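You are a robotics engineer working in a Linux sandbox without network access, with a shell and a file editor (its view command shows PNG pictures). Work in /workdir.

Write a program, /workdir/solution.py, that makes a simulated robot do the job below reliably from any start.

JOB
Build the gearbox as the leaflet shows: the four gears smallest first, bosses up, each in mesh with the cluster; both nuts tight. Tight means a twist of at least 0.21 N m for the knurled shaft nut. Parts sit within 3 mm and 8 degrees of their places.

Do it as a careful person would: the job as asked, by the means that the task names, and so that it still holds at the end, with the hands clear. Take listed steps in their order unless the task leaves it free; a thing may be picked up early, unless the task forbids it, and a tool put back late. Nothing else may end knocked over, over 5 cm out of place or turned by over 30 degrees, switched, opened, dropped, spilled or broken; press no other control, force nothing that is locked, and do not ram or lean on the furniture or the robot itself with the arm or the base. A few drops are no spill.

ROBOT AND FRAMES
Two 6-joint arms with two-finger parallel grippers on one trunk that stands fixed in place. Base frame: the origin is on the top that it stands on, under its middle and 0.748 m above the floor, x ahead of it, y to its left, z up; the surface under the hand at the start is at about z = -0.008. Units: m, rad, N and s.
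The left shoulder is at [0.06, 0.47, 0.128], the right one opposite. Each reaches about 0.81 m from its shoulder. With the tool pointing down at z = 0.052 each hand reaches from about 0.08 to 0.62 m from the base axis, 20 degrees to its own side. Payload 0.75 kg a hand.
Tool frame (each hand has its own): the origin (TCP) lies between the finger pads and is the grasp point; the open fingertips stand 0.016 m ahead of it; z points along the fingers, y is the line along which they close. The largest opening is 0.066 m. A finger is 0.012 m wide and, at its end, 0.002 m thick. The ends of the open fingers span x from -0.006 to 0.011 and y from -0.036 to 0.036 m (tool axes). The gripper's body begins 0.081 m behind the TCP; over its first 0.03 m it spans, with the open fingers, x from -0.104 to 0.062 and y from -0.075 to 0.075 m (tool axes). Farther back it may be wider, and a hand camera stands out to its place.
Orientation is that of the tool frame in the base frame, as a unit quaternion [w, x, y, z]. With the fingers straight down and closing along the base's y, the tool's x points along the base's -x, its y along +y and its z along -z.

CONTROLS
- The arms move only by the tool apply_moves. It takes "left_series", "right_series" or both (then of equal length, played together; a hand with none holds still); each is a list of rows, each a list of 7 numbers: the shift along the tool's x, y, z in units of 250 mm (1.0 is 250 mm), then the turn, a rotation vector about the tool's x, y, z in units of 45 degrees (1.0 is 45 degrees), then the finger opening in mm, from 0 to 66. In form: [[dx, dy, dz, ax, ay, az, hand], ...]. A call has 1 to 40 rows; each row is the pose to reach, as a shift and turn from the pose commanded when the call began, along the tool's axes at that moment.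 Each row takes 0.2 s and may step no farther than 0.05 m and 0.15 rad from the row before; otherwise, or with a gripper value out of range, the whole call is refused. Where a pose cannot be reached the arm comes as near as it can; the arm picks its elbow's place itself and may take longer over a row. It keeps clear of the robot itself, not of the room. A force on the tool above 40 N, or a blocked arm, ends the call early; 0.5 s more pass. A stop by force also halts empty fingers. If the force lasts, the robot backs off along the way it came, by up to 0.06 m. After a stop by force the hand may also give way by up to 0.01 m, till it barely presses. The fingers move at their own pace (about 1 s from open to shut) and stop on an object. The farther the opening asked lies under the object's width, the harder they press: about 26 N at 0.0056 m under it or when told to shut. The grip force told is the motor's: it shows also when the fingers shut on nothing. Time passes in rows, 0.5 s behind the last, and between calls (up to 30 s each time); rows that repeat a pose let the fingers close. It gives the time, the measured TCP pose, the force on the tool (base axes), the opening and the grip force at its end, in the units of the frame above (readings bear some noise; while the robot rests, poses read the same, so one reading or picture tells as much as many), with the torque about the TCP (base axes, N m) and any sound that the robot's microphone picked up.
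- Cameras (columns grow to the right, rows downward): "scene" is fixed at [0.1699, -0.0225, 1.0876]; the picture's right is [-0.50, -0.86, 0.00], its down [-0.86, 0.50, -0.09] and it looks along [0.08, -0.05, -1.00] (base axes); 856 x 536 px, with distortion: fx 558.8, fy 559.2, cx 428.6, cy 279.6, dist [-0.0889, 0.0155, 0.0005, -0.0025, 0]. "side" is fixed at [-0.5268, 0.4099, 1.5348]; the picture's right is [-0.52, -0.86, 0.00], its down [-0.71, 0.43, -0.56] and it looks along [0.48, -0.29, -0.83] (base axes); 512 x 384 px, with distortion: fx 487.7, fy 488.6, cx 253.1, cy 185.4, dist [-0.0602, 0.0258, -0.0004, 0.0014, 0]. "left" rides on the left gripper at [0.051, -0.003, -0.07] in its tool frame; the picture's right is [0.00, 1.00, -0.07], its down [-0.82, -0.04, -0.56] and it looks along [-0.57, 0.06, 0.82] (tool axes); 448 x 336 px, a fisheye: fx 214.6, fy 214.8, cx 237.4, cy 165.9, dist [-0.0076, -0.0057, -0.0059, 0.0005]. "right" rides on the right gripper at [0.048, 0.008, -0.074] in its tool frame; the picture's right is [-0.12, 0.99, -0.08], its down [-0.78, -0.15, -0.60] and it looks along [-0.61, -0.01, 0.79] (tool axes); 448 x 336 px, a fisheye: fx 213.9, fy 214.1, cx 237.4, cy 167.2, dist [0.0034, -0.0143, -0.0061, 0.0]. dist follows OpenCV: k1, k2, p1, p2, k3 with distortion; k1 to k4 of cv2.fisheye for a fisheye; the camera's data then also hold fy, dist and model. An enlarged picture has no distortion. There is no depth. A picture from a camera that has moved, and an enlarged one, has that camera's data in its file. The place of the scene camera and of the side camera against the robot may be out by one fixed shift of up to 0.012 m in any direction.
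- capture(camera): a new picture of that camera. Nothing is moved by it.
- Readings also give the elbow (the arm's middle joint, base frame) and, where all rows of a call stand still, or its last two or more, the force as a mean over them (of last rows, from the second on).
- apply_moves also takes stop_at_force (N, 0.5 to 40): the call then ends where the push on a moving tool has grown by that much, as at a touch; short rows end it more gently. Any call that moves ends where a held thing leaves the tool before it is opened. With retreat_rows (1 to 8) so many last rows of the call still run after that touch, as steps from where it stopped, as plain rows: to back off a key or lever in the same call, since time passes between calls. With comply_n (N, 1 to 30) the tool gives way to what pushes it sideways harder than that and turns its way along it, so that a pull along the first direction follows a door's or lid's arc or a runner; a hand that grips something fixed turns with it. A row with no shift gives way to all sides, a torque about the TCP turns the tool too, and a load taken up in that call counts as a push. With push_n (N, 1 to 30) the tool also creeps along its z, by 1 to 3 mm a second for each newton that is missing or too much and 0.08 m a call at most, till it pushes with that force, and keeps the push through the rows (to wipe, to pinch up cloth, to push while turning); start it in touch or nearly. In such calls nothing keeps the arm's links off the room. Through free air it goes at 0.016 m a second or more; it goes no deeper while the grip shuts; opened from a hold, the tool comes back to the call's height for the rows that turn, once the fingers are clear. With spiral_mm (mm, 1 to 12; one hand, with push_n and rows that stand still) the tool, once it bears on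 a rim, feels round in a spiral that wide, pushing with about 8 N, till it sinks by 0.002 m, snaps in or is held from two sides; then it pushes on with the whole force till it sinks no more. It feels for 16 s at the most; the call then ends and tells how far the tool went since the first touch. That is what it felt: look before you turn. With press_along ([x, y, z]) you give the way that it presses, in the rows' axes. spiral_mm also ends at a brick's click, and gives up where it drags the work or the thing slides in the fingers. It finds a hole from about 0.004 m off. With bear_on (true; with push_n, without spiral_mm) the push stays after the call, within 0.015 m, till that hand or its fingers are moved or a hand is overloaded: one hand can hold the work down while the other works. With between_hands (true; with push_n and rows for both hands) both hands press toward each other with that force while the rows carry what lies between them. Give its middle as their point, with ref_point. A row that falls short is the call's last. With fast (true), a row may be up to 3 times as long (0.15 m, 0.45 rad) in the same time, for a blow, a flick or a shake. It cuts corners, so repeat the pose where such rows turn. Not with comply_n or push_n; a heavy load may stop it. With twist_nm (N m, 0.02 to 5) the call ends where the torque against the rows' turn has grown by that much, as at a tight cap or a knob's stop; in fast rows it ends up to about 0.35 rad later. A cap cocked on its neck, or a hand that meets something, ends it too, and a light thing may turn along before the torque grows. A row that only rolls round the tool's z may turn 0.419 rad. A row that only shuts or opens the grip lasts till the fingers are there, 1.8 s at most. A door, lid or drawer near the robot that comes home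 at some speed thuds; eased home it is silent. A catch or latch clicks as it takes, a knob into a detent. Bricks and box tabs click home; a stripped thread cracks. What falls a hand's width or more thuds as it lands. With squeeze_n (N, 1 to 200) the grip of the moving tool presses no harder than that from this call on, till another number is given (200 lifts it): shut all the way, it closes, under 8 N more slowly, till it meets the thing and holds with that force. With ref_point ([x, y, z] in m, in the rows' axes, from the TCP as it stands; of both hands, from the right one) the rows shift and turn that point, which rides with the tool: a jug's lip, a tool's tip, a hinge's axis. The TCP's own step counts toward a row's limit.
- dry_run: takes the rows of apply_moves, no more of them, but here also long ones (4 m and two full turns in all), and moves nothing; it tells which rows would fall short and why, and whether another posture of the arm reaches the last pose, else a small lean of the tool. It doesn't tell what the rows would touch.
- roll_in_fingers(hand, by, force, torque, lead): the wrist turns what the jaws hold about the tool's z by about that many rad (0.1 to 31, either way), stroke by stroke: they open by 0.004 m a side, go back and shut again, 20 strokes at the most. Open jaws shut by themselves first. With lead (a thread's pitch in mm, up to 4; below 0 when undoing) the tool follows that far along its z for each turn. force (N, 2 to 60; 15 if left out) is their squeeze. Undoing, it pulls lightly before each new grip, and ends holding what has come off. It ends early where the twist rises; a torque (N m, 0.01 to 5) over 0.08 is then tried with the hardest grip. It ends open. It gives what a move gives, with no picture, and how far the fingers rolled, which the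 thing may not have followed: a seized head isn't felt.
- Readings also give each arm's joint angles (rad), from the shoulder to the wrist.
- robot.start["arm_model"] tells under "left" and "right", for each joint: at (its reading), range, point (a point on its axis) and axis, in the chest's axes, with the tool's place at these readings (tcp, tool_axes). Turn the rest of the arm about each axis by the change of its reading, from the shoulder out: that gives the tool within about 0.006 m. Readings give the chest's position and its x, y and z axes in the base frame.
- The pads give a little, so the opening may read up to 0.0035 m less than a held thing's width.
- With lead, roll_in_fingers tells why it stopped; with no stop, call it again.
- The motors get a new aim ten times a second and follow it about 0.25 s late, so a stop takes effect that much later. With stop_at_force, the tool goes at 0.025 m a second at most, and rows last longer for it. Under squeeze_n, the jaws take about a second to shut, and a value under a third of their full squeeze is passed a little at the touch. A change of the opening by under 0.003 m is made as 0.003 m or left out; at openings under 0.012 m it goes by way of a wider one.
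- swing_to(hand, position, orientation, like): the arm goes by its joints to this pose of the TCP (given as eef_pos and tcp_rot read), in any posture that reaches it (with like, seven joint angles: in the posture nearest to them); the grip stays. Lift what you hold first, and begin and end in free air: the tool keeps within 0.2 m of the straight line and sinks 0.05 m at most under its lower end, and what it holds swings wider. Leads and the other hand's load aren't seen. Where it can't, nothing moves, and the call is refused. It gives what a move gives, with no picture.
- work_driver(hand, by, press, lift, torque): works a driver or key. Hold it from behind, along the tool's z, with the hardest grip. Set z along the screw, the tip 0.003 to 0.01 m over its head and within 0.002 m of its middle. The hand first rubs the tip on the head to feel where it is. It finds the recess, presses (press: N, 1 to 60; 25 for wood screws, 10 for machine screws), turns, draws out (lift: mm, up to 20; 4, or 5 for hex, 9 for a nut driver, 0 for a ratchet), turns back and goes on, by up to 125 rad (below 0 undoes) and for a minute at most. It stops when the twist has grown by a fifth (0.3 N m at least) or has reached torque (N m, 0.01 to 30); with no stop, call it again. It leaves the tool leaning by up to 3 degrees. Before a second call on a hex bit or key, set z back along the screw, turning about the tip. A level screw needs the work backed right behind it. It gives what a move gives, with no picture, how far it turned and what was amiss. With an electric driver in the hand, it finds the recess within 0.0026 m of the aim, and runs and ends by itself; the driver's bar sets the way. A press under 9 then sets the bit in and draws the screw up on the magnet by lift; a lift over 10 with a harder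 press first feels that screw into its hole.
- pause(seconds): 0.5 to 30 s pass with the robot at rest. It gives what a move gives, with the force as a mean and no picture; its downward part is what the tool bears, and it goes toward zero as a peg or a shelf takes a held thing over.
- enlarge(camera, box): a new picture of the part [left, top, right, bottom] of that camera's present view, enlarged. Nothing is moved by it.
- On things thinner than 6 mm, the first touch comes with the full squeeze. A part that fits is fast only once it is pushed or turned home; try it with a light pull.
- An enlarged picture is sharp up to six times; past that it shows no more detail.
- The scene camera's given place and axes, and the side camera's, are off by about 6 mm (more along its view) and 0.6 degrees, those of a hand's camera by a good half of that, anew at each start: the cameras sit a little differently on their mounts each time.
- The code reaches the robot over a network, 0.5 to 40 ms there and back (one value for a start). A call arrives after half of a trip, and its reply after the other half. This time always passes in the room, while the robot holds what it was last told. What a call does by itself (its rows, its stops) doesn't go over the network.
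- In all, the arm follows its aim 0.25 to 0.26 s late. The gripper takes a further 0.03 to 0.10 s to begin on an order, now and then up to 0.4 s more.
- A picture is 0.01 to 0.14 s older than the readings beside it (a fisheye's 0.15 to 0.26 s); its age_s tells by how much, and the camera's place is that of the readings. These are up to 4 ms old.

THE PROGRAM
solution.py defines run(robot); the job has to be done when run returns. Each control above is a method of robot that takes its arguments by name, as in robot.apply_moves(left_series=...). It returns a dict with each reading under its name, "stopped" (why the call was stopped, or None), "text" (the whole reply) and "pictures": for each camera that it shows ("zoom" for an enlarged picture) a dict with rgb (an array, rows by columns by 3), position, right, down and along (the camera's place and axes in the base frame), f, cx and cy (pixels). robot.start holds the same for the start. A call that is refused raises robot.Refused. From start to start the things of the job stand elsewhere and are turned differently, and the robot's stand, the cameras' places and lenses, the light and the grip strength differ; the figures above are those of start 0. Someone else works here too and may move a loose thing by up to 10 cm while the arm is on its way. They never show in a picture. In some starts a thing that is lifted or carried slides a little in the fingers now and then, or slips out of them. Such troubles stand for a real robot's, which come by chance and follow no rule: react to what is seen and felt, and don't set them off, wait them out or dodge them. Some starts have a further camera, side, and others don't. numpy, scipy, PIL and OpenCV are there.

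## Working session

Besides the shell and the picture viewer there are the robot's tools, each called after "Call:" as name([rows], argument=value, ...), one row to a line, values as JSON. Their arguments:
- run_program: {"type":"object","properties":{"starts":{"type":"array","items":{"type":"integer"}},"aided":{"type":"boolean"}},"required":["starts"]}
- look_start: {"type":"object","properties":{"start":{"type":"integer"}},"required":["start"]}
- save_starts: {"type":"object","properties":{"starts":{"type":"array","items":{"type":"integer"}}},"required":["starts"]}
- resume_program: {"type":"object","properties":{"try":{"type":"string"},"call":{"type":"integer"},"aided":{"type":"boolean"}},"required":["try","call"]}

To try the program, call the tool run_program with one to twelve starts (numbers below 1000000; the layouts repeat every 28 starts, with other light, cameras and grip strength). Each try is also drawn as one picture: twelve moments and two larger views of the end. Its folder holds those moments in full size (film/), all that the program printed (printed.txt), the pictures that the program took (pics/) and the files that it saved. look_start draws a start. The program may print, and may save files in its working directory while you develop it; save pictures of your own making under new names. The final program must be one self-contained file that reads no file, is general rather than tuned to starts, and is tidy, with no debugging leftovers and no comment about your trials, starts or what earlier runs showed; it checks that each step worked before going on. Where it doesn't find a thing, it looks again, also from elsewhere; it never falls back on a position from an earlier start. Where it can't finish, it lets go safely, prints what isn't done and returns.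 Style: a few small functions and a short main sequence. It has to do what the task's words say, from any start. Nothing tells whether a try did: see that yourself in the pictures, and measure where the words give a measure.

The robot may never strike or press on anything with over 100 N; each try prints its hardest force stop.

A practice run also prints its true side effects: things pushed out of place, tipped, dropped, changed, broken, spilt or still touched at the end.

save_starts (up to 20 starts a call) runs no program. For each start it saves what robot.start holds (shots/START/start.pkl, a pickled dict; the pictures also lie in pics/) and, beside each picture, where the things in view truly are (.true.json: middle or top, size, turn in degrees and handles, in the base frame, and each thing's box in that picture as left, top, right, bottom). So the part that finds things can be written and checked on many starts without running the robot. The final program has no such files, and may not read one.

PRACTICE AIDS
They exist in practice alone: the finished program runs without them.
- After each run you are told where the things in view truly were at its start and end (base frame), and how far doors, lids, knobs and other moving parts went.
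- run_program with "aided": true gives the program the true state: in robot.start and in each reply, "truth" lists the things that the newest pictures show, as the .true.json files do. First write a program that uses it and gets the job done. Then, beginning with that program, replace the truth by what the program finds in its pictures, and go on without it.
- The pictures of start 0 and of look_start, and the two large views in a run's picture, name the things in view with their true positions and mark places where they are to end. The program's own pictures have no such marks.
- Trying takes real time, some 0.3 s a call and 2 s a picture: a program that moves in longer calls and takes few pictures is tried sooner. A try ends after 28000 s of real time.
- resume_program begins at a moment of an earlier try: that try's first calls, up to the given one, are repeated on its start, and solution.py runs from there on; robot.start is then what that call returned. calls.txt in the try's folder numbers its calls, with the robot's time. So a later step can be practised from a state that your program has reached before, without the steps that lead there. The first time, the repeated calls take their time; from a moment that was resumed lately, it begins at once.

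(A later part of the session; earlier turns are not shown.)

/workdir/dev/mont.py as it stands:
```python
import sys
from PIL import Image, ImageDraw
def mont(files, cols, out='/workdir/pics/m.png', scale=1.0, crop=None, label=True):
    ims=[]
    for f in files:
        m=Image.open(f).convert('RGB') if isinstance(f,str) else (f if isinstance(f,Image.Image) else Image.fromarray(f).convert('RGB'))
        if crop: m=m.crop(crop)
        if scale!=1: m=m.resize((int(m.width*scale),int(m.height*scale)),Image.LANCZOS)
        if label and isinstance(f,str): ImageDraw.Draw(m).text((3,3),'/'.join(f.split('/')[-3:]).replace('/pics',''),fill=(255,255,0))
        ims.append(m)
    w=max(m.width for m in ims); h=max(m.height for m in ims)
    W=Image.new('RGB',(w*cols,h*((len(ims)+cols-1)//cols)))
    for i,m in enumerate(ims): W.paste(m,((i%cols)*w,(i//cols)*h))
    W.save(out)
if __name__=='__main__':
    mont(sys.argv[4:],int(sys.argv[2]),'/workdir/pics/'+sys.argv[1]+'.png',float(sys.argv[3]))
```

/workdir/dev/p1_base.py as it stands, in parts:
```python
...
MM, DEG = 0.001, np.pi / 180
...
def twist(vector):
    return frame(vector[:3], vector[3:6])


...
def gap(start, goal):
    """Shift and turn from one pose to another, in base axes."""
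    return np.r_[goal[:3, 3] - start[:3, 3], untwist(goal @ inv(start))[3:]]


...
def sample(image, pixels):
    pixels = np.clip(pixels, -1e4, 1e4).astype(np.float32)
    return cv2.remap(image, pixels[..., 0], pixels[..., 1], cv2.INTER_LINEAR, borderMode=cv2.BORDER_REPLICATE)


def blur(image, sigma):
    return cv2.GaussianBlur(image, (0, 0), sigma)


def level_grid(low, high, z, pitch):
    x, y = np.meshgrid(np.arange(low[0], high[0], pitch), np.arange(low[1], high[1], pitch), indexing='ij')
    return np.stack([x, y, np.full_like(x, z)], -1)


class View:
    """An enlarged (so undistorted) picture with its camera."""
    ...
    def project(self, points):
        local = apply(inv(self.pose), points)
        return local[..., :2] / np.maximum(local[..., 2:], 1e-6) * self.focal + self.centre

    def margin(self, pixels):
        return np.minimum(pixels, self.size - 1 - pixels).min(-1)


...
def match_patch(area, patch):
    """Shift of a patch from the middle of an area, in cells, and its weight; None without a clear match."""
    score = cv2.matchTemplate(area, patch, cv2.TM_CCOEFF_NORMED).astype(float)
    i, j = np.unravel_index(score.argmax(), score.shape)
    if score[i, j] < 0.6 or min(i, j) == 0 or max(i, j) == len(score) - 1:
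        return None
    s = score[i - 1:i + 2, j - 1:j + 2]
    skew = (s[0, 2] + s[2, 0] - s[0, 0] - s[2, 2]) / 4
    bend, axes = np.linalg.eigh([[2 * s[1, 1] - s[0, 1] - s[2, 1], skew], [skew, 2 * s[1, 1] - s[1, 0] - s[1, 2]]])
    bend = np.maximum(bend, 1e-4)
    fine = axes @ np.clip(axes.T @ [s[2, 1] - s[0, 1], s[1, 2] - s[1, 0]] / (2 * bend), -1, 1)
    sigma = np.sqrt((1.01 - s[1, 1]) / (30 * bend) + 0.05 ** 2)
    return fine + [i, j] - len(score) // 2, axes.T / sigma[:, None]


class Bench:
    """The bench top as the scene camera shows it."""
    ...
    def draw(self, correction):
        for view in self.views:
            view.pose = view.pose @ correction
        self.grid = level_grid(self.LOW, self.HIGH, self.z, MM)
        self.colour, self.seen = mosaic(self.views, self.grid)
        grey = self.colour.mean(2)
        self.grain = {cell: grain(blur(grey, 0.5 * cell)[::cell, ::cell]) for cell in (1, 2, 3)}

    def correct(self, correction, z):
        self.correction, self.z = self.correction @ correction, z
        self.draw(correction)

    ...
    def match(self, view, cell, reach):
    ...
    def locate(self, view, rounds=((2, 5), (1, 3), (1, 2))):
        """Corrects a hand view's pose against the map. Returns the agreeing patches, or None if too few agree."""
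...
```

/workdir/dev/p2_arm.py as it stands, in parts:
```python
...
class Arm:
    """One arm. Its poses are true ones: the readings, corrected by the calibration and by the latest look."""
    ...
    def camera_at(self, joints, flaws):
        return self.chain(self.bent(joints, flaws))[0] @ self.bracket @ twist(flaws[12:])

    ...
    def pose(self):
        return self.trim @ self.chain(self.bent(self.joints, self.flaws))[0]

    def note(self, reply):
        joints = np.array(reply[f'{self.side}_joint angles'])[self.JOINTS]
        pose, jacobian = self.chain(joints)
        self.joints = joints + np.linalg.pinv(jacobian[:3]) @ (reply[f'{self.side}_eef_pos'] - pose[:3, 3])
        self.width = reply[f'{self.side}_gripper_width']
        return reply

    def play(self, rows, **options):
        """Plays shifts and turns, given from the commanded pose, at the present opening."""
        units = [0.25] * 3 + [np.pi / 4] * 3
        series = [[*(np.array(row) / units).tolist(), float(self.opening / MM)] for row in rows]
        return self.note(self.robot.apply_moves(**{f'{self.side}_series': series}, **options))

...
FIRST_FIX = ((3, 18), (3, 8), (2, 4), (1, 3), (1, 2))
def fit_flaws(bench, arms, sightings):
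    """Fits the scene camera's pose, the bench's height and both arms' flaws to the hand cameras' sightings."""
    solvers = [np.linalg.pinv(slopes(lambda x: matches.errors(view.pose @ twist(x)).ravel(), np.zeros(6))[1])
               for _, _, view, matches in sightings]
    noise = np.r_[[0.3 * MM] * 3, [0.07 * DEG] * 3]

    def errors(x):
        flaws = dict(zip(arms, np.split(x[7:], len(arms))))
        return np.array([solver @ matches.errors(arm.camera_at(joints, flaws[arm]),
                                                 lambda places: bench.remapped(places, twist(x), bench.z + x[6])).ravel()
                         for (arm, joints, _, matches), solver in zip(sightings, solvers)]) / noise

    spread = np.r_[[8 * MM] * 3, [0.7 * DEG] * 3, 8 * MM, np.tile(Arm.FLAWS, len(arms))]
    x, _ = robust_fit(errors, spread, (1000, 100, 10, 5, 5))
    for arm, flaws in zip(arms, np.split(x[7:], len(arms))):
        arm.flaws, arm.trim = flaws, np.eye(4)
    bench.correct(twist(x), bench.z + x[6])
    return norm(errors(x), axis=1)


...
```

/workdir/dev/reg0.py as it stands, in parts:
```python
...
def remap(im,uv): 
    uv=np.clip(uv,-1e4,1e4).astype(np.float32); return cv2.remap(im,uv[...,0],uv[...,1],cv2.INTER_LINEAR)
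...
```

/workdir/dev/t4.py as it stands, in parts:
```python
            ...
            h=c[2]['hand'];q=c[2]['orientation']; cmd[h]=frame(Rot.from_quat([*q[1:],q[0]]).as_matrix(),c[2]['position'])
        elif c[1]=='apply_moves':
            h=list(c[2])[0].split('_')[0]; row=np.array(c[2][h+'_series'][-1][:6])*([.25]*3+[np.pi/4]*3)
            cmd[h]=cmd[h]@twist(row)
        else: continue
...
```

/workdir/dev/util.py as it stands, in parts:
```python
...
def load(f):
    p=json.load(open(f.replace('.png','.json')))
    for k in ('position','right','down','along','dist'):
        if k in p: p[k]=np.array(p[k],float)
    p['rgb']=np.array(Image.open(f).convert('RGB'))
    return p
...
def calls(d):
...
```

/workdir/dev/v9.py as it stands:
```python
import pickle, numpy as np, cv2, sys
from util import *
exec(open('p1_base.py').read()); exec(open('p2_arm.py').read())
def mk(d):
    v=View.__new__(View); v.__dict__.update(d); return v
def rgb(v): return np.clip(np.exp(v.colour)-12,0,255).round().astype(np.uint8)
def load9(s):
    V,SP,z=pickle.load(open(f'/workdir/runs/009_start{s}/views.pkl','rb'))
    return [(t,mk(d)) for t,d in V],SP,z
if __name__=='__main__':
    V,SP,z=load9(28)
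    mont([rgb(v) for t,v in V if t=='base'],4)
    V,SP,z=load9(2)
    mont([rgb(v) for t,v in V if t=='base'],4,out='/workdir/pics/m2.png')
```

View /workdir/pics/m.png

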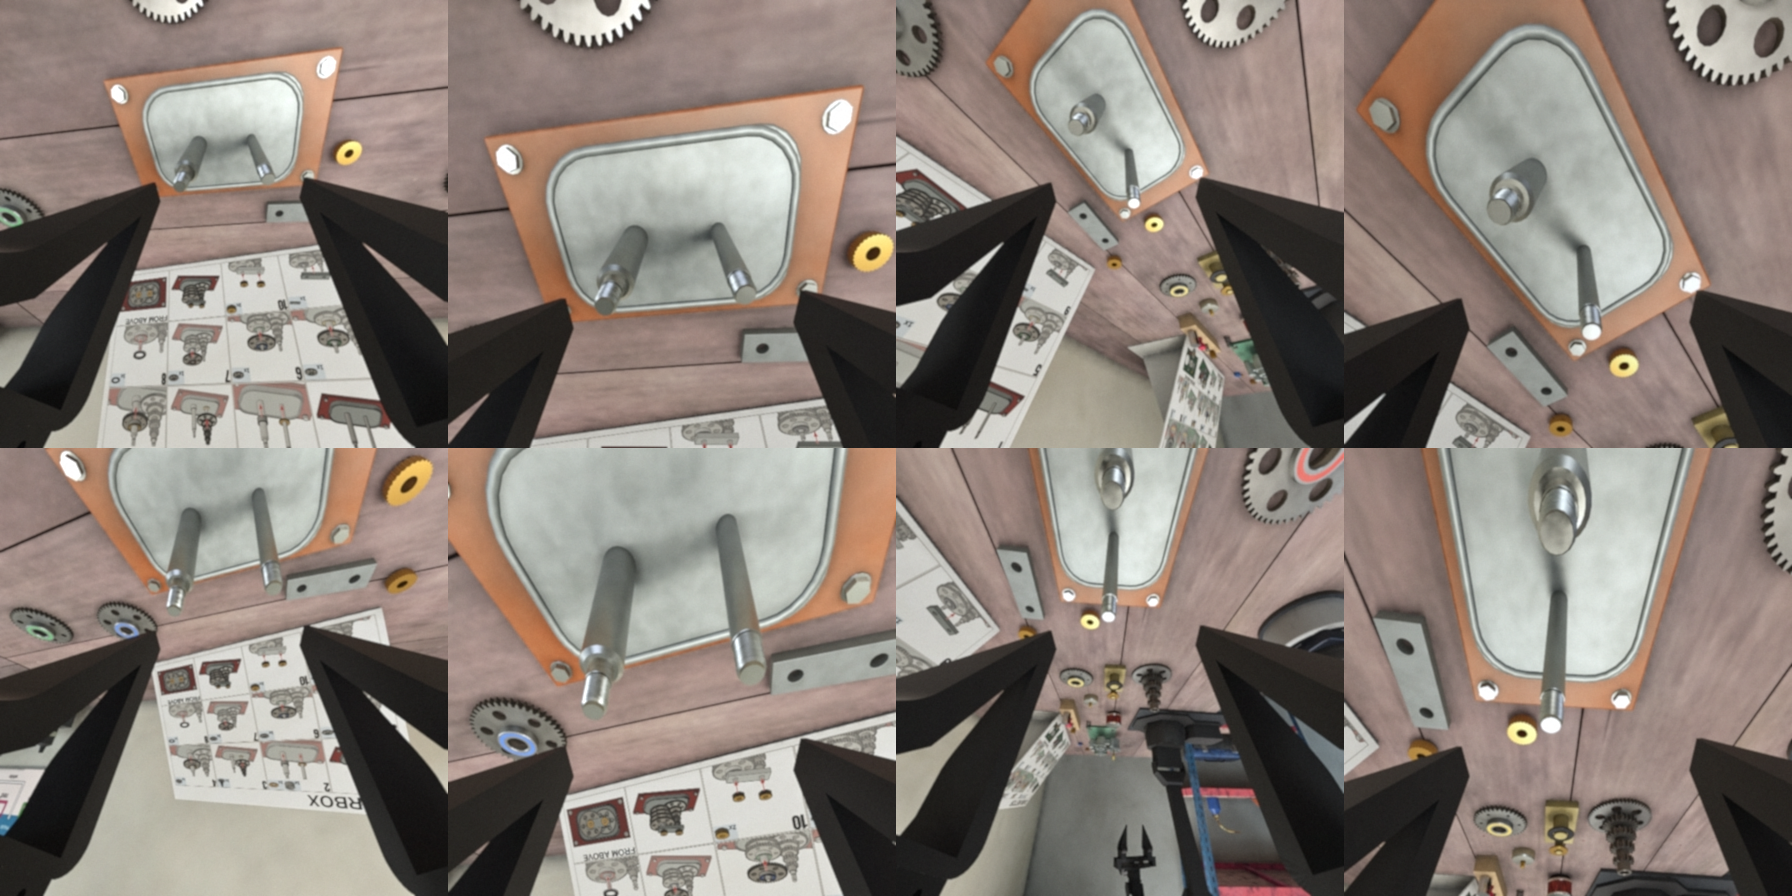

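View /workdir/pics/m2.png

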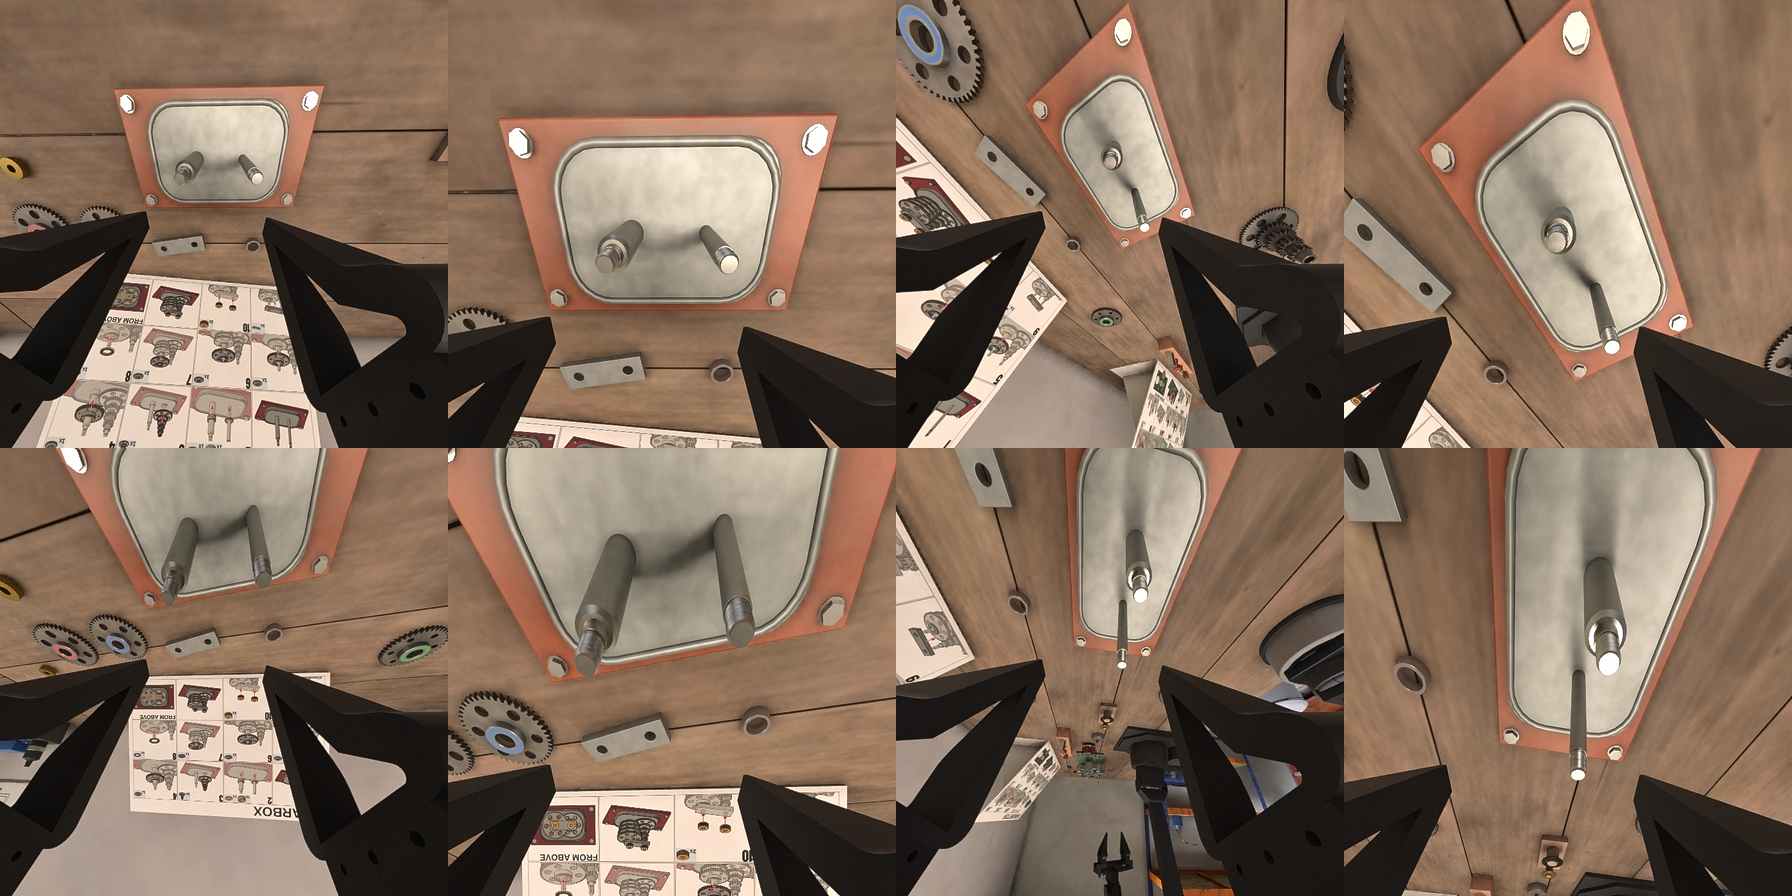

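```bash
cd /workdir/dev && cat >> util.py <<'E'
class Replay:
    """Hands out recorded replies in order (skipping to the next call of the asked kind)."""
    class Refused(Exception): pass
    def __init__(s,d):
        s.L=calls(d); s.i=0; s.start=s.L[0][3]
        for c,p in s.start['pictures'].items():
            p['rgb']=np.array(Image.open(f'{d}/pics/000_{c}.png').convert('RGB'))
    def get(s,i):
        r=s.L[i][3]
        if 'file' in r:
            r=dict(r); r['pictures']={c:dict(p,rgb=np.array(Image.open(r['file']).convert('RGB'))) for c,p in r['pictures'].items()}
        return r
    def __getattr__(s,name):
        def call(**kw):
            s.i+=1
            while s.L[s.i][1]!=name: s.i+=1
            return s.get(s.i)
        return call
E
cat > t8.py <<'E'
from v9 import *
np.set_printoptions(precision=2, suppress=True, linewidth=200)
s=int(sys.argv[1])
V,SP,z=load9(s)
R=Replay(f'/workdir/runs/009_start{s}')
B=Bench(R)
for v,p in zip(B.views,SP): v.pose=p
B.z=z; B.draw(np.eye(4))
ims=[]
for t,v in V:
    if v.focal>200 : continue
    if t!='base' and 'gear' not in t['name']: continue
    m=B.match(v,1,3); im=rgb(v).copy()
    if m:
        e=m.errors(v.pose); px=m.rays[:,:2]/m.rays[:,2:]*v.focal+v.centre
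        w=np.linalg.norm(m.weights,axis=2).min(1)*MM
        for p,ee,ww in zip(px,norm(e,axis=1),w): cv2.circle(im,tuple(p.astype(int).tolist()),int(1+ww/3),(0,255,0) if ee<1.5 else (255,255,0) if ee<3 else (255,0,0),1)
        print(v.focal,len(px))
    ims.append(im)
mont(ims[-8:],4)
E
python t8.py 28
```

```text
131.5 701
131.5 256
191.9 225
191.9 79
191.9 86
191.9 332
191.9 522
191.9 276
191.9 363
```

View /workdir/pics/m.png

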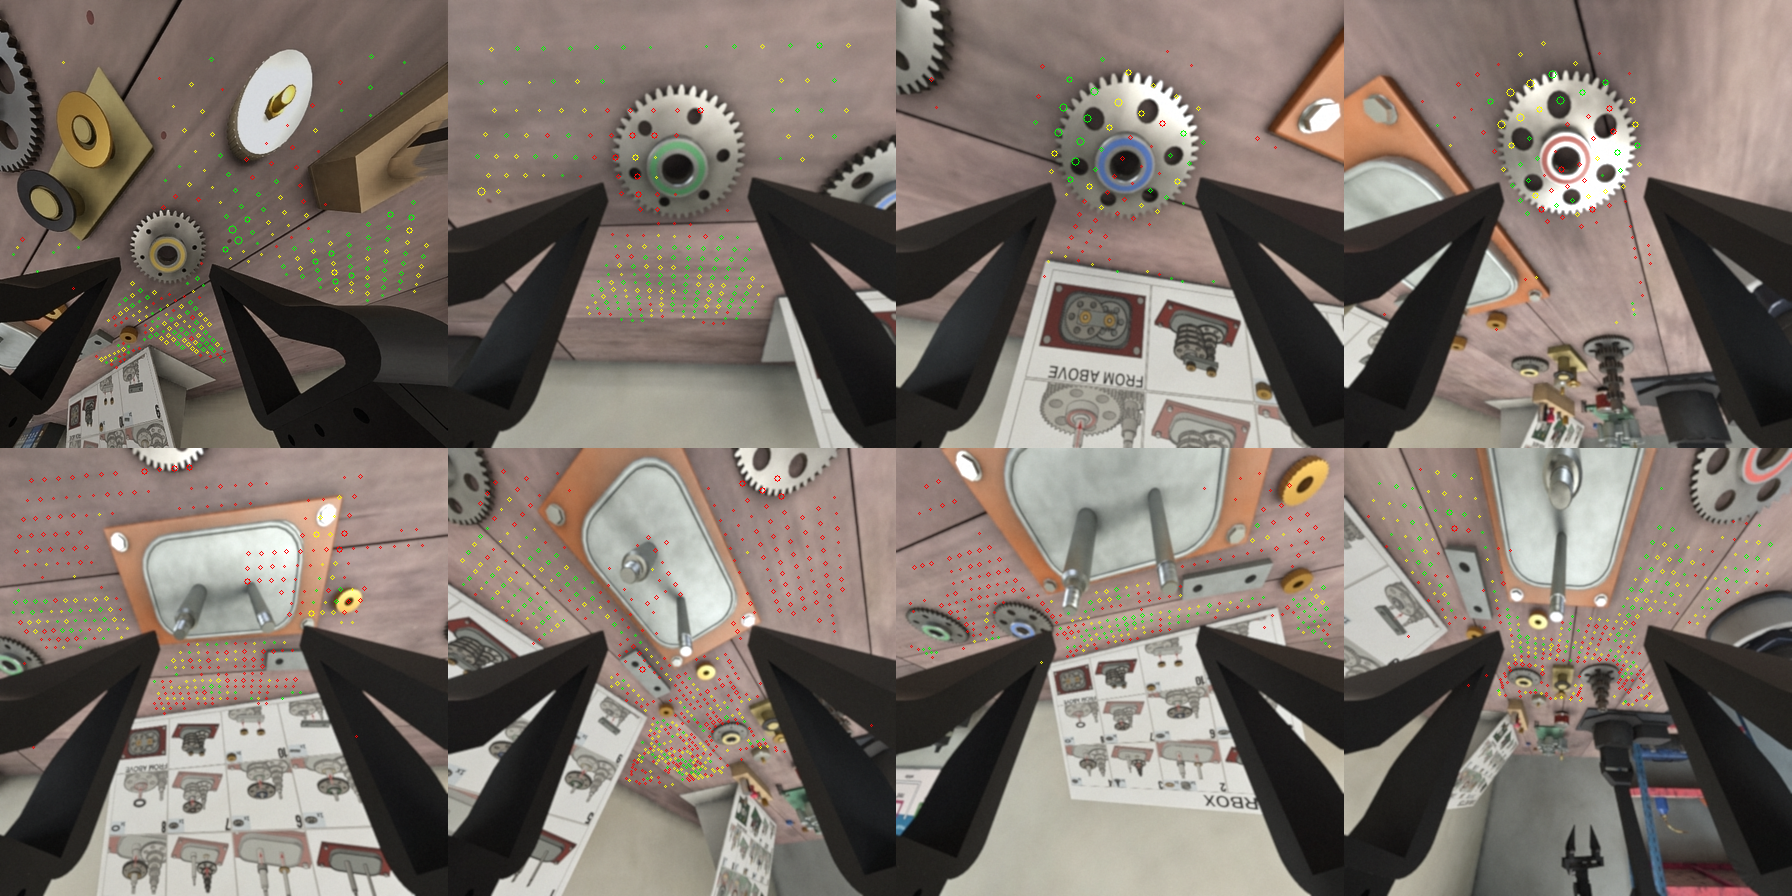

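```bash
cd /workdir/dev && cat > t9.py <<'E'
from v9 import *
import time
np.set_printoptions(precision=2, suppress=True, linewidth=200)
s=int(sys.argv[1]); floor=float(sys.argv[2])
src=open('p1_base.py').read().replace('0.05 ** 2',f'{floor} ** 2'); exec(src); exec(open('p2_arm.py').read().replace("""    bench.correct(twist(x), bench.z + x[6])
    return norm(errors(x), axis=1)""","""    m=norm(errors(x), axis=1); print(m)
    bench.correct(twist(x), bench.z + x[6])
    return m"""))
R=Replay(f'/workdir/runs/009_start{s}')
print({c:R.start['pictures'][c]['f'] for c in R.start['pictures']})
arms=[Arm(R,side,None) for side in ('left','right')]
B=Bench(R)
for a in arms: a.bench=B
A=dict(zip(('left','right'),arms))
S=[]
for i,c in enumerate(R.L):
    if c[1]=='enlarge' and c[2]['camera']!='scene':
        r=R.get(i); a=A[c[2]['camera']]; a.note(r); S.append((a,a.joints,View(r['pictures']['zoom']),c[2]['box']))
t=time.time()
for rounds in (FIRST_FIX, FIRST_FIX[1:], FIRST_FIX[2:]):
    sg=[]
    for arm,joints,view,_ in S[:14]:
        view.pose=arm.camera_at(joints,arm.flaws); m=B.locate(view,rounds)
        if m: sg.append((arm,joints,view,m))
    fit_flaws(B,arms,sg)
print(B.z,time.time()-t)
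for a in arms: print(a.flaws[:12] / DEG, a.flaws[12:] * 1e3)
for arm,joints,view,box in S[14:]:
    view.pose=p=arm.camera_at(joints,arm.flaws)
    if box[0]==85:
        m=B.locate(view); print(arm.side,p[:3,3],m and len(m.rays),gap(p,view.pose)*1e3)
        view.pose=p
V,SP,z=load9(s)
pickle.dump(([(t,v[2].__dict__) for (t,_),v in zip(V,[x for k,x in enumerate(S[14:]) if any(np.array_equal(x[2].colour,w.colour) for _,w in V)])],[v.pose for v in B.views],B.z),open(f'views_{s}.pkl','wb'))
E
python t9.py 28 0.2 & python t9.py 2 0.2 > o2.txt; wait; cat o2.txt
```

```text
{'scene': 699.7, 'right': 205.5, 'left': 202.1, 'side': 454.5}
{'scene': 720.9, 'right': 205.4, 'left': 230.5, 'side': 478.1}Traceback (most recent call last):
  File "/workdir/dev/t9.py", line 18, in <module>
    r=R.get(i); a=A[c[2]['camera']]; a.note(r); S.append((a,a.joints,View(r['pictures']['zoom']),c[2]['box']))
                                     ~~~~~~^^^
  File "<string>", line 71, in note
KeyError: 'left_joint angles'
Traceback (most recent call last):
  File "/workdir/dev/t9.py", line 18, in <module>
    r=R.get(i); a=A[c[2]['camera']]; a.note(r); S.append((a,a.joints,View(r['pictures']['zoom']),c[2]['box']))
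                                     ~~~~~~^^^
  File "<string>", line 71, in note
KeyError: 'left_joint angles'
```

```bash
cd /workdir/dev && python - <<'E'
import re
s=open('t9.py').read()
s=s.replace("    if c[1]=='enlarge' and","    if c[1]=='apply_moves':\n        for a in arms: a.note(c[3])\n    if c[1]=='enlarge' and").replace("a.note(r); ","")
open('t9.py','w').write(s)
from util import *
L=calls('/workdir/runs/009_start28')
for n in ('capture','enlarge','apply_moves'):
    c=[c for c in L if c[1]==n][-1]; print(n,c[3].keys(),c[3]['text'][:700])
E
python t9.py 28 0.2 & python t9.py 2 0.2 > o2.txt; wait; cat o2.txt
```

```text
capture dict_keys(['stopped', 'text', 'taken', 'truth', 'pictures', 'file']) taken
enlarge dict_keys(['stopped', 'text', '1.48 times; it has an f, cx and cy of its own', 'truth', 'pictures', 'file']) 1.48 times; it has an f, cx and cy of its own
apply_moves dict_keys(['stopped', 'text', 'clock', 'left_eef_pos', 'left_tcp_rot', 'left_force', 'left_ft_torque', 'left_gripper_width', 'left_finger_force', 'left_joint angles', 'left_elbow', 'right_eef_pos', 'right_tcp_rot', 'right_force', 'right_ft_torque', 'right_gripper_width', 'right_finger_force', 'right_joint angles', 'right_elbow', "right joints allow a turn about the tool's z of", 'chest position', 'chest axes', 'truth', 'pictures']) clock: 267.0
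left_eef_pos: [0.1181, 0.7366, 0.3207]
left_tcp_rot: [-0.006, -0.635, 0.772, 0.002]
left_force: [-0.4, -6.5, -5.6]
left_ft_torque: [0.22, -0.14, -0.04]
left_gripper_width: 0.066
left_finger_force: 0.1
left_joint angles: [-1.349, -0.237, 0.0, 1.515, -0.01, 1.873, 0.023]
left_elbow: [0.0569, 0.458, 0.4338]
right_eef_pos: [0.1192, -0.7412, 0.3147]
right_tcp_rot: [0.002, 0.6, 0.8, -0.003]
right_force: [-2.9, 10.2, -10.6]
right_ft_torque: [-0.24, -0.14, 0.08]
right_gripper_width: 0.066
right_finger_force: 0.1
right_joint angles: [-1.353, -0.237, 0.0, 1.536, -0.003, 1.838, -0.07]
right_elbow: [0.057, -0.4581, 0.4338]
right joints allow a turn about the tool's z of: [2.967, -2.967]
che
{'scene': 699.7, 'right': 205.5, 'left': 202.1, 'side': 454.5}
[1.43 1.52 1.02 1.54 1.01 0.89 1.37 2.06 1.33 0.95 1.85 0.7  0.91 1.06]
[1.41 1.56 1.07 1.45 1.08 0.85 1.46 1.92 1.14 0.9  1.8  0.85 1.09 0.95]
[1.38 1.56 1.04 1.41 1.07 0.86 1.46 1.93 1.26 1.08 1.87 0.83 1.1  1.03]
-0.007198737820948808 48.21185350418091
[ 0.05  0.08 -0.24  0.6  -0.79 -3.72  0.    0.28 -0.51  0.27  1.18  0.  ] [-0.44  5.14 -3.43 -1.37 -0.53  2.8 ]
[-0.25 -0.06  0.21  0.1   0.2   1.24  0.   -0.43  0.47  0.61  0.26 -0.  ] [ 3.24  0.35  6.12 -3.74 -3.3  -2.11]
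left [0.23 0.26 0.15] 296 [-0.5  -0.62  0.04  0.02 -1.04 -3.1 ]
left [0.24 0.22 0.15] 283 [-0.21 -0.16 -0.79 -0.03  1.16 -0.41]
left [0.17 0.22 0.2 ] 587 [ 0.   -0.28  0.2  -0.9   1.77 -0.21]
left [0.15 0.26 0.17] 439 [ 0.62 -2.83  2.24 20.97 10.84 -0.37]
left [0.32 0.25 0.13] 207 [-0.29 -0.77 -0.46  1.29  0.7   0.15]
left [0.28 0.28 0.11] 153 [ 2.1  -2.68  1.34 18.67 19.75 -0.48]
left [0.39 0.12 0.13] 233 [-0.95 -0.18 -1.37  2.56 -0.32 -0.94]
left [0.3  0.07 0.13] 243 [-0.91 -0.18 -0.71  0.49  0.39 -0.56]
right [ 0.25 -0.46  0.12] 171 [ 0.97  1.01 -0.09 -0.9  -4.26  0.41]
right [ 0.36 -0.46  0.12] 194 [ 0.44 -0.37  0.12  2.38  0.29 -2.88]
right [ 0.31 -0.46  0.1 ] 107 [ 0.4   1.06 -0.02 -0.71  0.97 -1.87]
right [ 0.38 -0.32  0.13] 44 [  0.41  -0.31  -8.13   4.74 -31.6   -2.33]
right [ 0.34 -0.34  0.11] 48 [ 2.37 -0.43 -1.38 -5.34 -4.01  3.9 ]
right [ 0.13 -0.2   0.14] 209 [ 1.03  0.17 -0.44 -0.32  0.93  0.64]
right [ 0.12 -0.24  0.11] 27 [ 5.59 -3.44 -8.23 39.86 21.9   5.19]
right [ 0.25 -0.11  0.25] 268 [ 0.51  0.24  0.6   0.75 -1.55 -0.7 ]
right [ 0.27 -0.15  0.24] 414 [ 0.21 -0.31  0.48  0.46 -1.47 -1.01]
right [ 0.22 -0.1   0.22] 223 [-0.3   0.09 -0.96 -4.87  7.05 -3.28]
right [ 0.3  -0.17  0.23] 249 [ 0.44  0.16  0.44 -0.65 -1.74 -0.34]
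{'scene': 720.9, 'right': 205.4, 'left': 230.5, 'side': 478.1}
[ 1.07  4.77 34.18  2.28  0.8   3.43  1.73  1.69  1.28  0.97  0.71  3.56  0.93  0.57]
[ 0.85  7.12 26.62  2.52  0.87  2.43  1.    1.78  1.14  0.94  0.97  3.51  1.19  0.81]
[0.96 4.36 1.52 1.35 0.79 2.25 1.69 1.85 1.15 0.97 0.99 3.55 1.09 0.87]
-0.008295011792138936 48.725383281707764
[-0.2  -0.03 -0.08  0.17  2.25 -0.28  0.    0.18 -0.62  0.11  0.1  -0.  ] [-0.03  1.14 -2.28  5.04 -0.54  0.48]
[-0.22 -0.1   0.31  1.19  1.39 -2.96  0.   -0.31  0.52  1.03  0.02  0.  ] [ 0.52  3.04 -1.37 -0.42  5.37  1.19]
left [0.2  0.35 0.15] 211 [-0.72  0.15 -1.    1.32 -1.22 -0.35]
left [0.38 0.09 0.13] 119 [-1.92 -0.14 -1.08 -2.91  2.38 -7.37]
left [0.21 0.31 0.15] 275 [-0.1   0.02  1.43 -4.58 -5.32 -1.  ]
left [0.1  0.22 0.19] 389 [ 0.25  0.55  0.64  1.19  4.69 -0.36]
left [0.09 0.27 0.17] 299 [-0.13 -0.81 -2.14  9.3   8.5  -4.43]
left [0.42 0.29 0.13] 140 [-0.82 -0.15 -0.66  1.87  0.6  -2.3 ]
left [0.38 0.31 0.1 ] 107 [ 3.87 -1.54  2.61 16.84 37.98 -3.14]
right [ 0.09 -0.23  0.13] 227 [ 0.61 -0.09 -0.67 -3.22  1.05 -2.69]
right [ 0.09 -0.28  0.11] 157 [ 1.01  0.59 -0.22 -1.35 -0.22  0.22]
right [ 0.36 -0.23  0.13] 61 [-1.37 -3.04 -5.97  5.34 -1.68 -2.75]
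right [ 0.32 -0.25  0.11] None [0. 0. 0. 0. 0. 0.]
right [ 0.36 -0.32  0.14] 57 [ -2.88  -0.52  -4.81 -12.41 -19.57  10.16]
right [ 0.32 -0.34  0.11] None [ 0.  0.  0. -0.  0. -0.]
right [ 0.38 -0.11  0.13] 85 [-0.52 -1.23 -1.51 -0.65 -2.02  0.59]
right [ 0.41 -0.41  0.13] 241 [ 0.14 -0.03  0.69  4.03  0.55 -2.79]
right [ 0.26 -0.31  0.13] 157 [ 0.49 -0.08  0.1  -0.16  0.9  -0.6 ]
right [ 0.24 -0.01  0.25] 425 [ 0.09 -0.35  0.28 -0.39 -0.4  -3.07]
right [ 0.26 -0.05  0.25] 647 [-0.08 -0.54  0.96  0.59 -3.52  0.7 ]
right [ 0.22 -0.    0.22] 338 [-0.42 -0.07 -0.07  1.47 -1.03 -1.41]
right [ 0.3  -0.09  0.23] 529 [-0.42  0.16  0.04 -1.49 -0.51  2.19]
```

```bash
cd /workdir/dev && cat > t10.py <<'E'
from v9 import *
np.set_printoptions(precision=2, suppress=True, linewidth=200)
F={28:{'left':[-0.44,5.14,-3.43,-1.37,-0.53,2.8],'right':[3.24,0.35,6.12,-3.74,-3.3,-2.11]},2:{'left':[-0.03,1.14,-2.28,5.04,-0.54,0.48],'right':[0.52,3.04,-1.37,-0.42,5.37,1.19]}}
ims=[]
for s in (28,2):
    R=Replay(f'/workdir/runs/009_start{s}')
    for side in ('left','right'):
        a=Arm(R,side,None)
        i=[i for i,c in enumerate(R.L) if c[1]=='enlarge' and c[2]['camera']==side and c[2]['box'][0]==130][1]
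        v=View(R.get(i)['pictures']['zoom']); v.pose=a.bracket@twist(np.array(F[s][side])*1e-3)
        im=cv2.resize(rgb(v),None,fx=2,fy=2,interpolation=cv2.INTER_CUBIC); im=(255*(im/255)**0.55).astype(np.uint8)
        for y in (-33,33):
            for x in (-6,-3,0,3,6):
                p=v.project(np.array([x,y,16])*MM)*2+.5; cv2.circle(im,tuple(p.round().astype(int).tolist()),2,(0,255,0) if x else (255,0,0),-1)
            for z in (0,-20): p=v.project(np.array([0,y,z])*MM)*2+.5; cv2.circle(im,tuple(p.round().astype(int).tolist()),2,(0,255,255),-1)
        ims.append(im[440:])
        print(v.pose[:3,3]*1e3)
mont(ims,2)
E
python t10.py
```

```text
[ 45.35   0.9  -72.3 ]
[ 43.95   1.88 -65.39]
[ 47.99  -2.62 -73.04]
[ 44.6    6.71 -72.79]
```

View /workdir/pics/m.png

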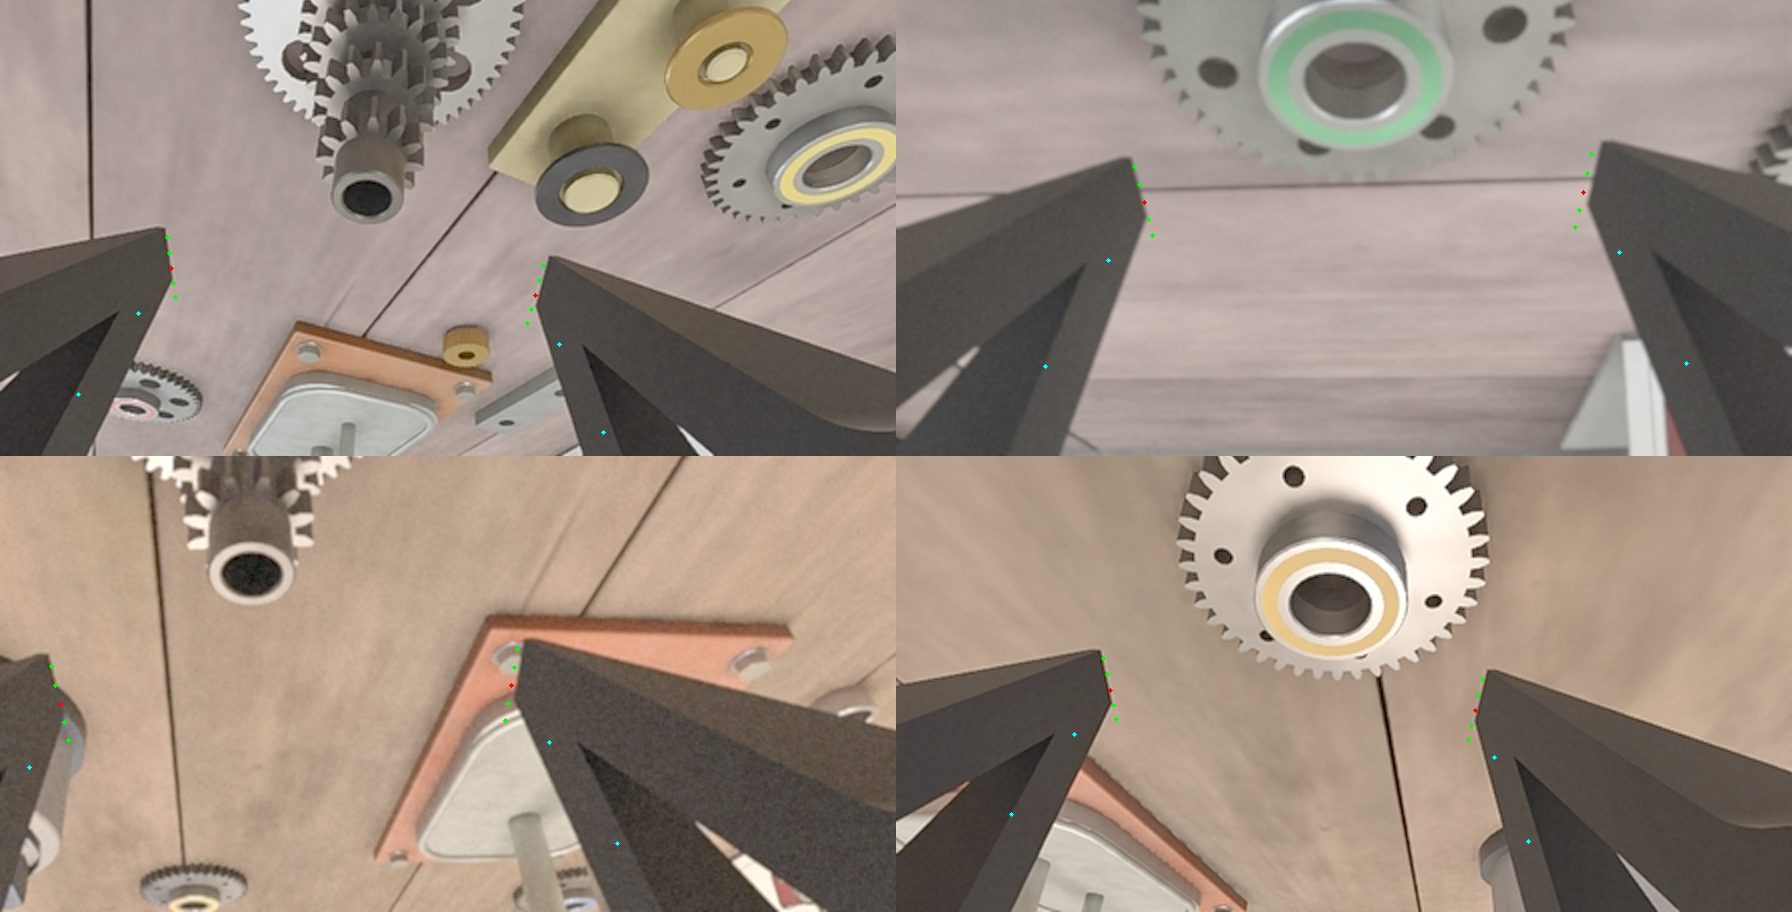

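```bash
cd /workdir/dev && cat > meas.py <<'E'
from v9 import *
from scipy.optimize import minimize
np.set_printoptions(precision=2, suppress=True, linewidth=200)
def loadv(s):
    V,SP,z=pickle.load(open(f'views_{s}.pkl','rb')); return [(t,mk(d)) for t,d in V],z
def field(v,sig=0.8,c=0.03):
    im=blur(v.colour,sig); gx=cv2.Sobel(im,-1,1,0)/8; gy=cv2.Sobel(im,-1,0,1)/8
    a=(gx*gx-gy*gy).mean(2); b=2*(gx*gy).mean(2); t=(gx*gx+gy*gy).mean(2)
    w=np.sqrt(t)/(np.sqrt(t)+c)/(t+1e-9)
    return np.dstack([a*w,b*w]).astype(np.float32)
A=np.linspace(0,2*np.pi,90,endpoint=False)
def cs(v,E,c,r,z):
    r=np.atleast_1d(r)[:,None]
    P=np.stack([c[0]+r*np.cos(A),c[1]+r*np.sin(A),z+0*r*A],-1); p=v.project(P); t=np.roll(p,1,1)-np.roll(p,-1,1); t=t[...,0]+1j*t[...,1]; n=-(t/abs(t))**2
    e=sample(E,p); return ((e[...,0]*n.real+e[...,1]*n.imag)*(v.margin(p)>0)).mean(1)
def orth(v,c,z,half,px=500):
    g=level_grid(np.array(c[:2])-half,np.array(c[:2])+half-1e-9,z,2*half/px)
    return np.clip(np.exp(cv2.remap(v.colour,*np.moveaxis(v.project(g).astype(np.float32),-1,0).copy(),cv2.INTER_CUBIC))-12,0,255).astype(np.uint8)
if __name__=='__main__':
  for s in (28,2):
    V,z=loadv(s)
    for k,(t,v) in enumerate(V):
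        if t=='base' or v.focal<230: continue
        n=t['name']; c=np.array(t['centre']); h=t['foot_top_z'][1]-t['foot_top_z'][0]
        zt=z+t['foot_top_z'][1]-[x for x,_ in V if x!='base' and x['name']=='small gear'][0]['foot_top_z'][0]
        if 'bridge' in n: print(t); continue
        E=field(v,c=0.1); R=np.arange(4,21,0.1)*MM
        from scipy.signal import find_peaks
        best=max(((np.sort(cs(v,E,c[:2]+[dx,dy],R[::2],zt))[-6:].sum(),dx,dy) for dx in np.arange(-3,3.1,.25)*MM for dy in np.arange(-3,3.1,.25)*MM))
        cc=c[:2]+best[1:]; sc=cs(v,E,cc,R,zt); pk=find_peaks(sc,height=0.2)[0]
        out=f"{s} {k} {n} {t['size']} zt {1e3*(zt-z):.0f} d {np.array(best[1:])*1e3} r {R[pk]*1e3} {sc[pk]}"
        if 'gear' in n:
            a=np.linspace(0,2*np.pi,720,endpoint=False); b=[]
            for zz in np.arange(4,14,.25):
                r=np.arange(30,52,.25)[:,None]*MM
                g=sample(v.colour.mean(2),v.project(np.stack([cc[0]+r*np.cos(a),cc[1]+r*np.sin(a),z+zz*MM+0*r*a],-1)))
                F=abs(np.fft.rfft(g,axis=1))[:,30:70]/360; i,j=np.unravel_index(F.argmax(),F.shape); b.append((F[i,j],zz,r[i,0]*1e3,j+30))
            out+=f" teeth {np.array(max(b))}"
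        print(out)
E
python meas.py
```

```text
28 1 bronze washer [0.028, 0.028, 0.003] zt 38 d [ 3. -1.] r [ 4.5  6.1 13.8] [0.69 0.56 0.45]
28 3 black shim [0.036, 0.036, 0.003] zt 38 d [ 2.75 -1.75] r [ 8.6 10.3 17.7] [0.74 0.6  0.53]
28 5 stepped gear cluster [0.087, 0.087, 0.085] zt 85 d [ 2.25 -0.25] r [6. 8.] [0.84 0.47] teeth [ 0.66  7.   42.25 55.  ]
28 6 stepped gear cluster [0.087, 0.087, 0.085] zt 85 d [2.   0.75] r [5.8 8.6] [0.83 0.49] teeth [ 0.58  7.25 42.25 55.  ]
28 8 smallest gear [0.077, 0.077, 0.018] zt 18 d [ 3.   -1.25] r [ 6.8 10.  13.  16.8 17.9 18.3] [0.24 0.71 0.43 0.42 0.4  0.39] teeth [ 0.54  9.75 35.   37.  ]
28 9 smallest gear [0.077, 0.077, 0.018] zt 18 d [ 2.25 -0.25] r [ 9.8 12.9 16.7 18.6] [0.78 0.45 0.45 0.54] teeth [ 0.49  9.   34.75 37.  ]
28 11 knurled shaft nut [0.028, 0.028, 0.014] zt 14 d [ 2.   -1.75] r [ 5.3 13.4] [0.72 0.23]
28 13 knurled shaft nut [0.028, 0.028, 0.014] zt 14 d [ 2.5 -1. ] r [ 5.3 13.4 14. ] [0.76 0.24 0.23]
28 15 spacer collar [0.027, 0.027, 0.014] zt 14 d [-1.25 -0.25] r [ 9.7 12.8 13.3] [0.68 0.25 0.36]
28 17 small gear [0.085, 0.085, 0.018] zt 18 d [-2. -1.] r [ 6.5  9.6 12.8 16.5 17.5 18.3] [0.22 0.73 0.3  0.37 0.28 0.32] teeth [ 0.44  9.5  38.5  41.  ]
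28 18 small gear [0.085, 0.085, 0.018] zt 18 d [-2.75 -0.75] r [ 9.5 12.6 16.6 18.6] [0.71 0.33 0.33 0.45] teeth [ 0.34  9.   38.75 41.  ]
28 20 large gear [0.093, 0.093, 0.018] zt 18 d [-1.25 -1.25] r [ 6.5  9.6 12.8 16.5 18.3] [0.23 0.72 0.39 0.41 0.39] teeth [ 0.43  9.5  42.5  45.  ]
28 21 large gear [0.093, 0.093, 0.018] zt 18 d [-2.25 -1.25] r [ 9.6 12.8 16.5 17.6 18.5] [0.71 0.4  0.4  0.36 0.48] teeth [ 0.37  9.   42.75 45.  ]
28 23 largest gear [0.099, 0.099, 0.018] zt 18 d [-0.25 -0.75] r [ 9.8 13.1 16.5 18.2] [0.78 0.62 0.61 0.39] teeth [ 0.56  9.25 46.   48.  ]
28 24 largest gear [0.099, 0.099, 0.018] zt 18 d [-0.25 -1.  ] r [ 9.7 13.1 16.5 18.3] [0.79 0.59 0.59 0.46] teeth [ 0.58  8.5  46.5  48.  ]
2 1 bronze washer [0.026, 0.026, 0.003] zt 36 d [-3.   -0.25] r [] []
2 3 spacer collar [0.025, 0.025, 0.013] zt 13 d [-2.5  3. ] r [] []
2 5 black shim [0.034, 0.034, 0.003] zt 36 d [-3.  -1.5] r [12.1] [0.22]
2 7 stepped gear cluster [0.082, 0.082, 0.08] zt 80 d [-3.   1.5] r [7.  7.4 8.3] [0.25 0.25 0.21] teeth [ 0.32  6.5  38.   52.  ]
2 8 stepped gear cluster [0.082, 0.082, 0.08] zt 80 d [-3.   2.5] r [5.7 7.  9.4] [0.4  0.38 0.21] teeth [ 0.41  4.   38.75 52.  ]
2 10 small gear [0.08, 0.08, 0.017] zt 16 d [-3.    0.25] r [13.2 15.8] [0.32 0.2 ] teeth [ 0.27  4.75 40.5  44.  ]
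2 11 small gear [0.08, 0.08, 0.017] zt 16 d [-2.25  2.5 ] r [13.6 16.5 19.7] [0.38 0.24 0.2 ] teeth [ 0.23  4.25 40.5  43.  ]
2 13 smallest gear [0.072, 0.072, 0.017] zt 16 d [-3.    1.25] r [ 6.6  9.7 12.6 14.5 16.9 18.6] [0.21 0.33 0.45 0.33 0.21 0.25] teeth [ 0.36  8.5  35.75 40.  ]
2 14 smallest gear [0.072, 0.072, 0.017] zt 16 d [-3. -1.] r [ 5.4  8.5 13.2 16.3 19.7] [0.23 0.22 0.5  0.3  0.25] teeth [ 0.39 13.   35.25 41.  ]
2 16 large gear [0.087, 0.087, 0.017] zt 16 d [-2.25  3.  ] r [ 9.   9.2 13.3 15.3] [0.21 0.21 0.39 0.27] teeth [ 0.32  4.   44.   48.  ]
2 17 large gear [0.087, 0.087, 0.017] zt 16 d [-2.25  3.  ] r [13.3 15.8] [0.44 0.25] teeth [ 0.31  4.25 43.5  47.  ]
2 19 largest gear [0.093, 0.093, 0.017] zt 16 d [-1.75  3.  ] r [ 9.  13.1] [0.23 0.43] teeth [ 0.34  4.   46.5  50.  ]
2 20 largest gear [0.093, 0.093, 0.017] zt 16 d [-3.  0.] r [ 6.6  9.4 12.7 14.5 18.9] [0.26 0.28 0.45 0.37 0.26] teeth [ 0.23  7.5  46.25 51.  ]
{'name': 'bearing bridge', 'centre': [0.417, -0.08, -0.004], 'size': [0.09, 0.03, 0.011], 'yaw': -78.0, 'tilt': 0, 'foot_top_z': [-0.009, 0.002]}
2 24 knurled shaft nut [0.026, 0.026, 0.013] zt 13 d [-2.25  1.  ] r [] []
2 26 knurled shaft nut [0.026, 0.026, 0.013] zt 13 d [-1.5  3. ] r [] []
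```

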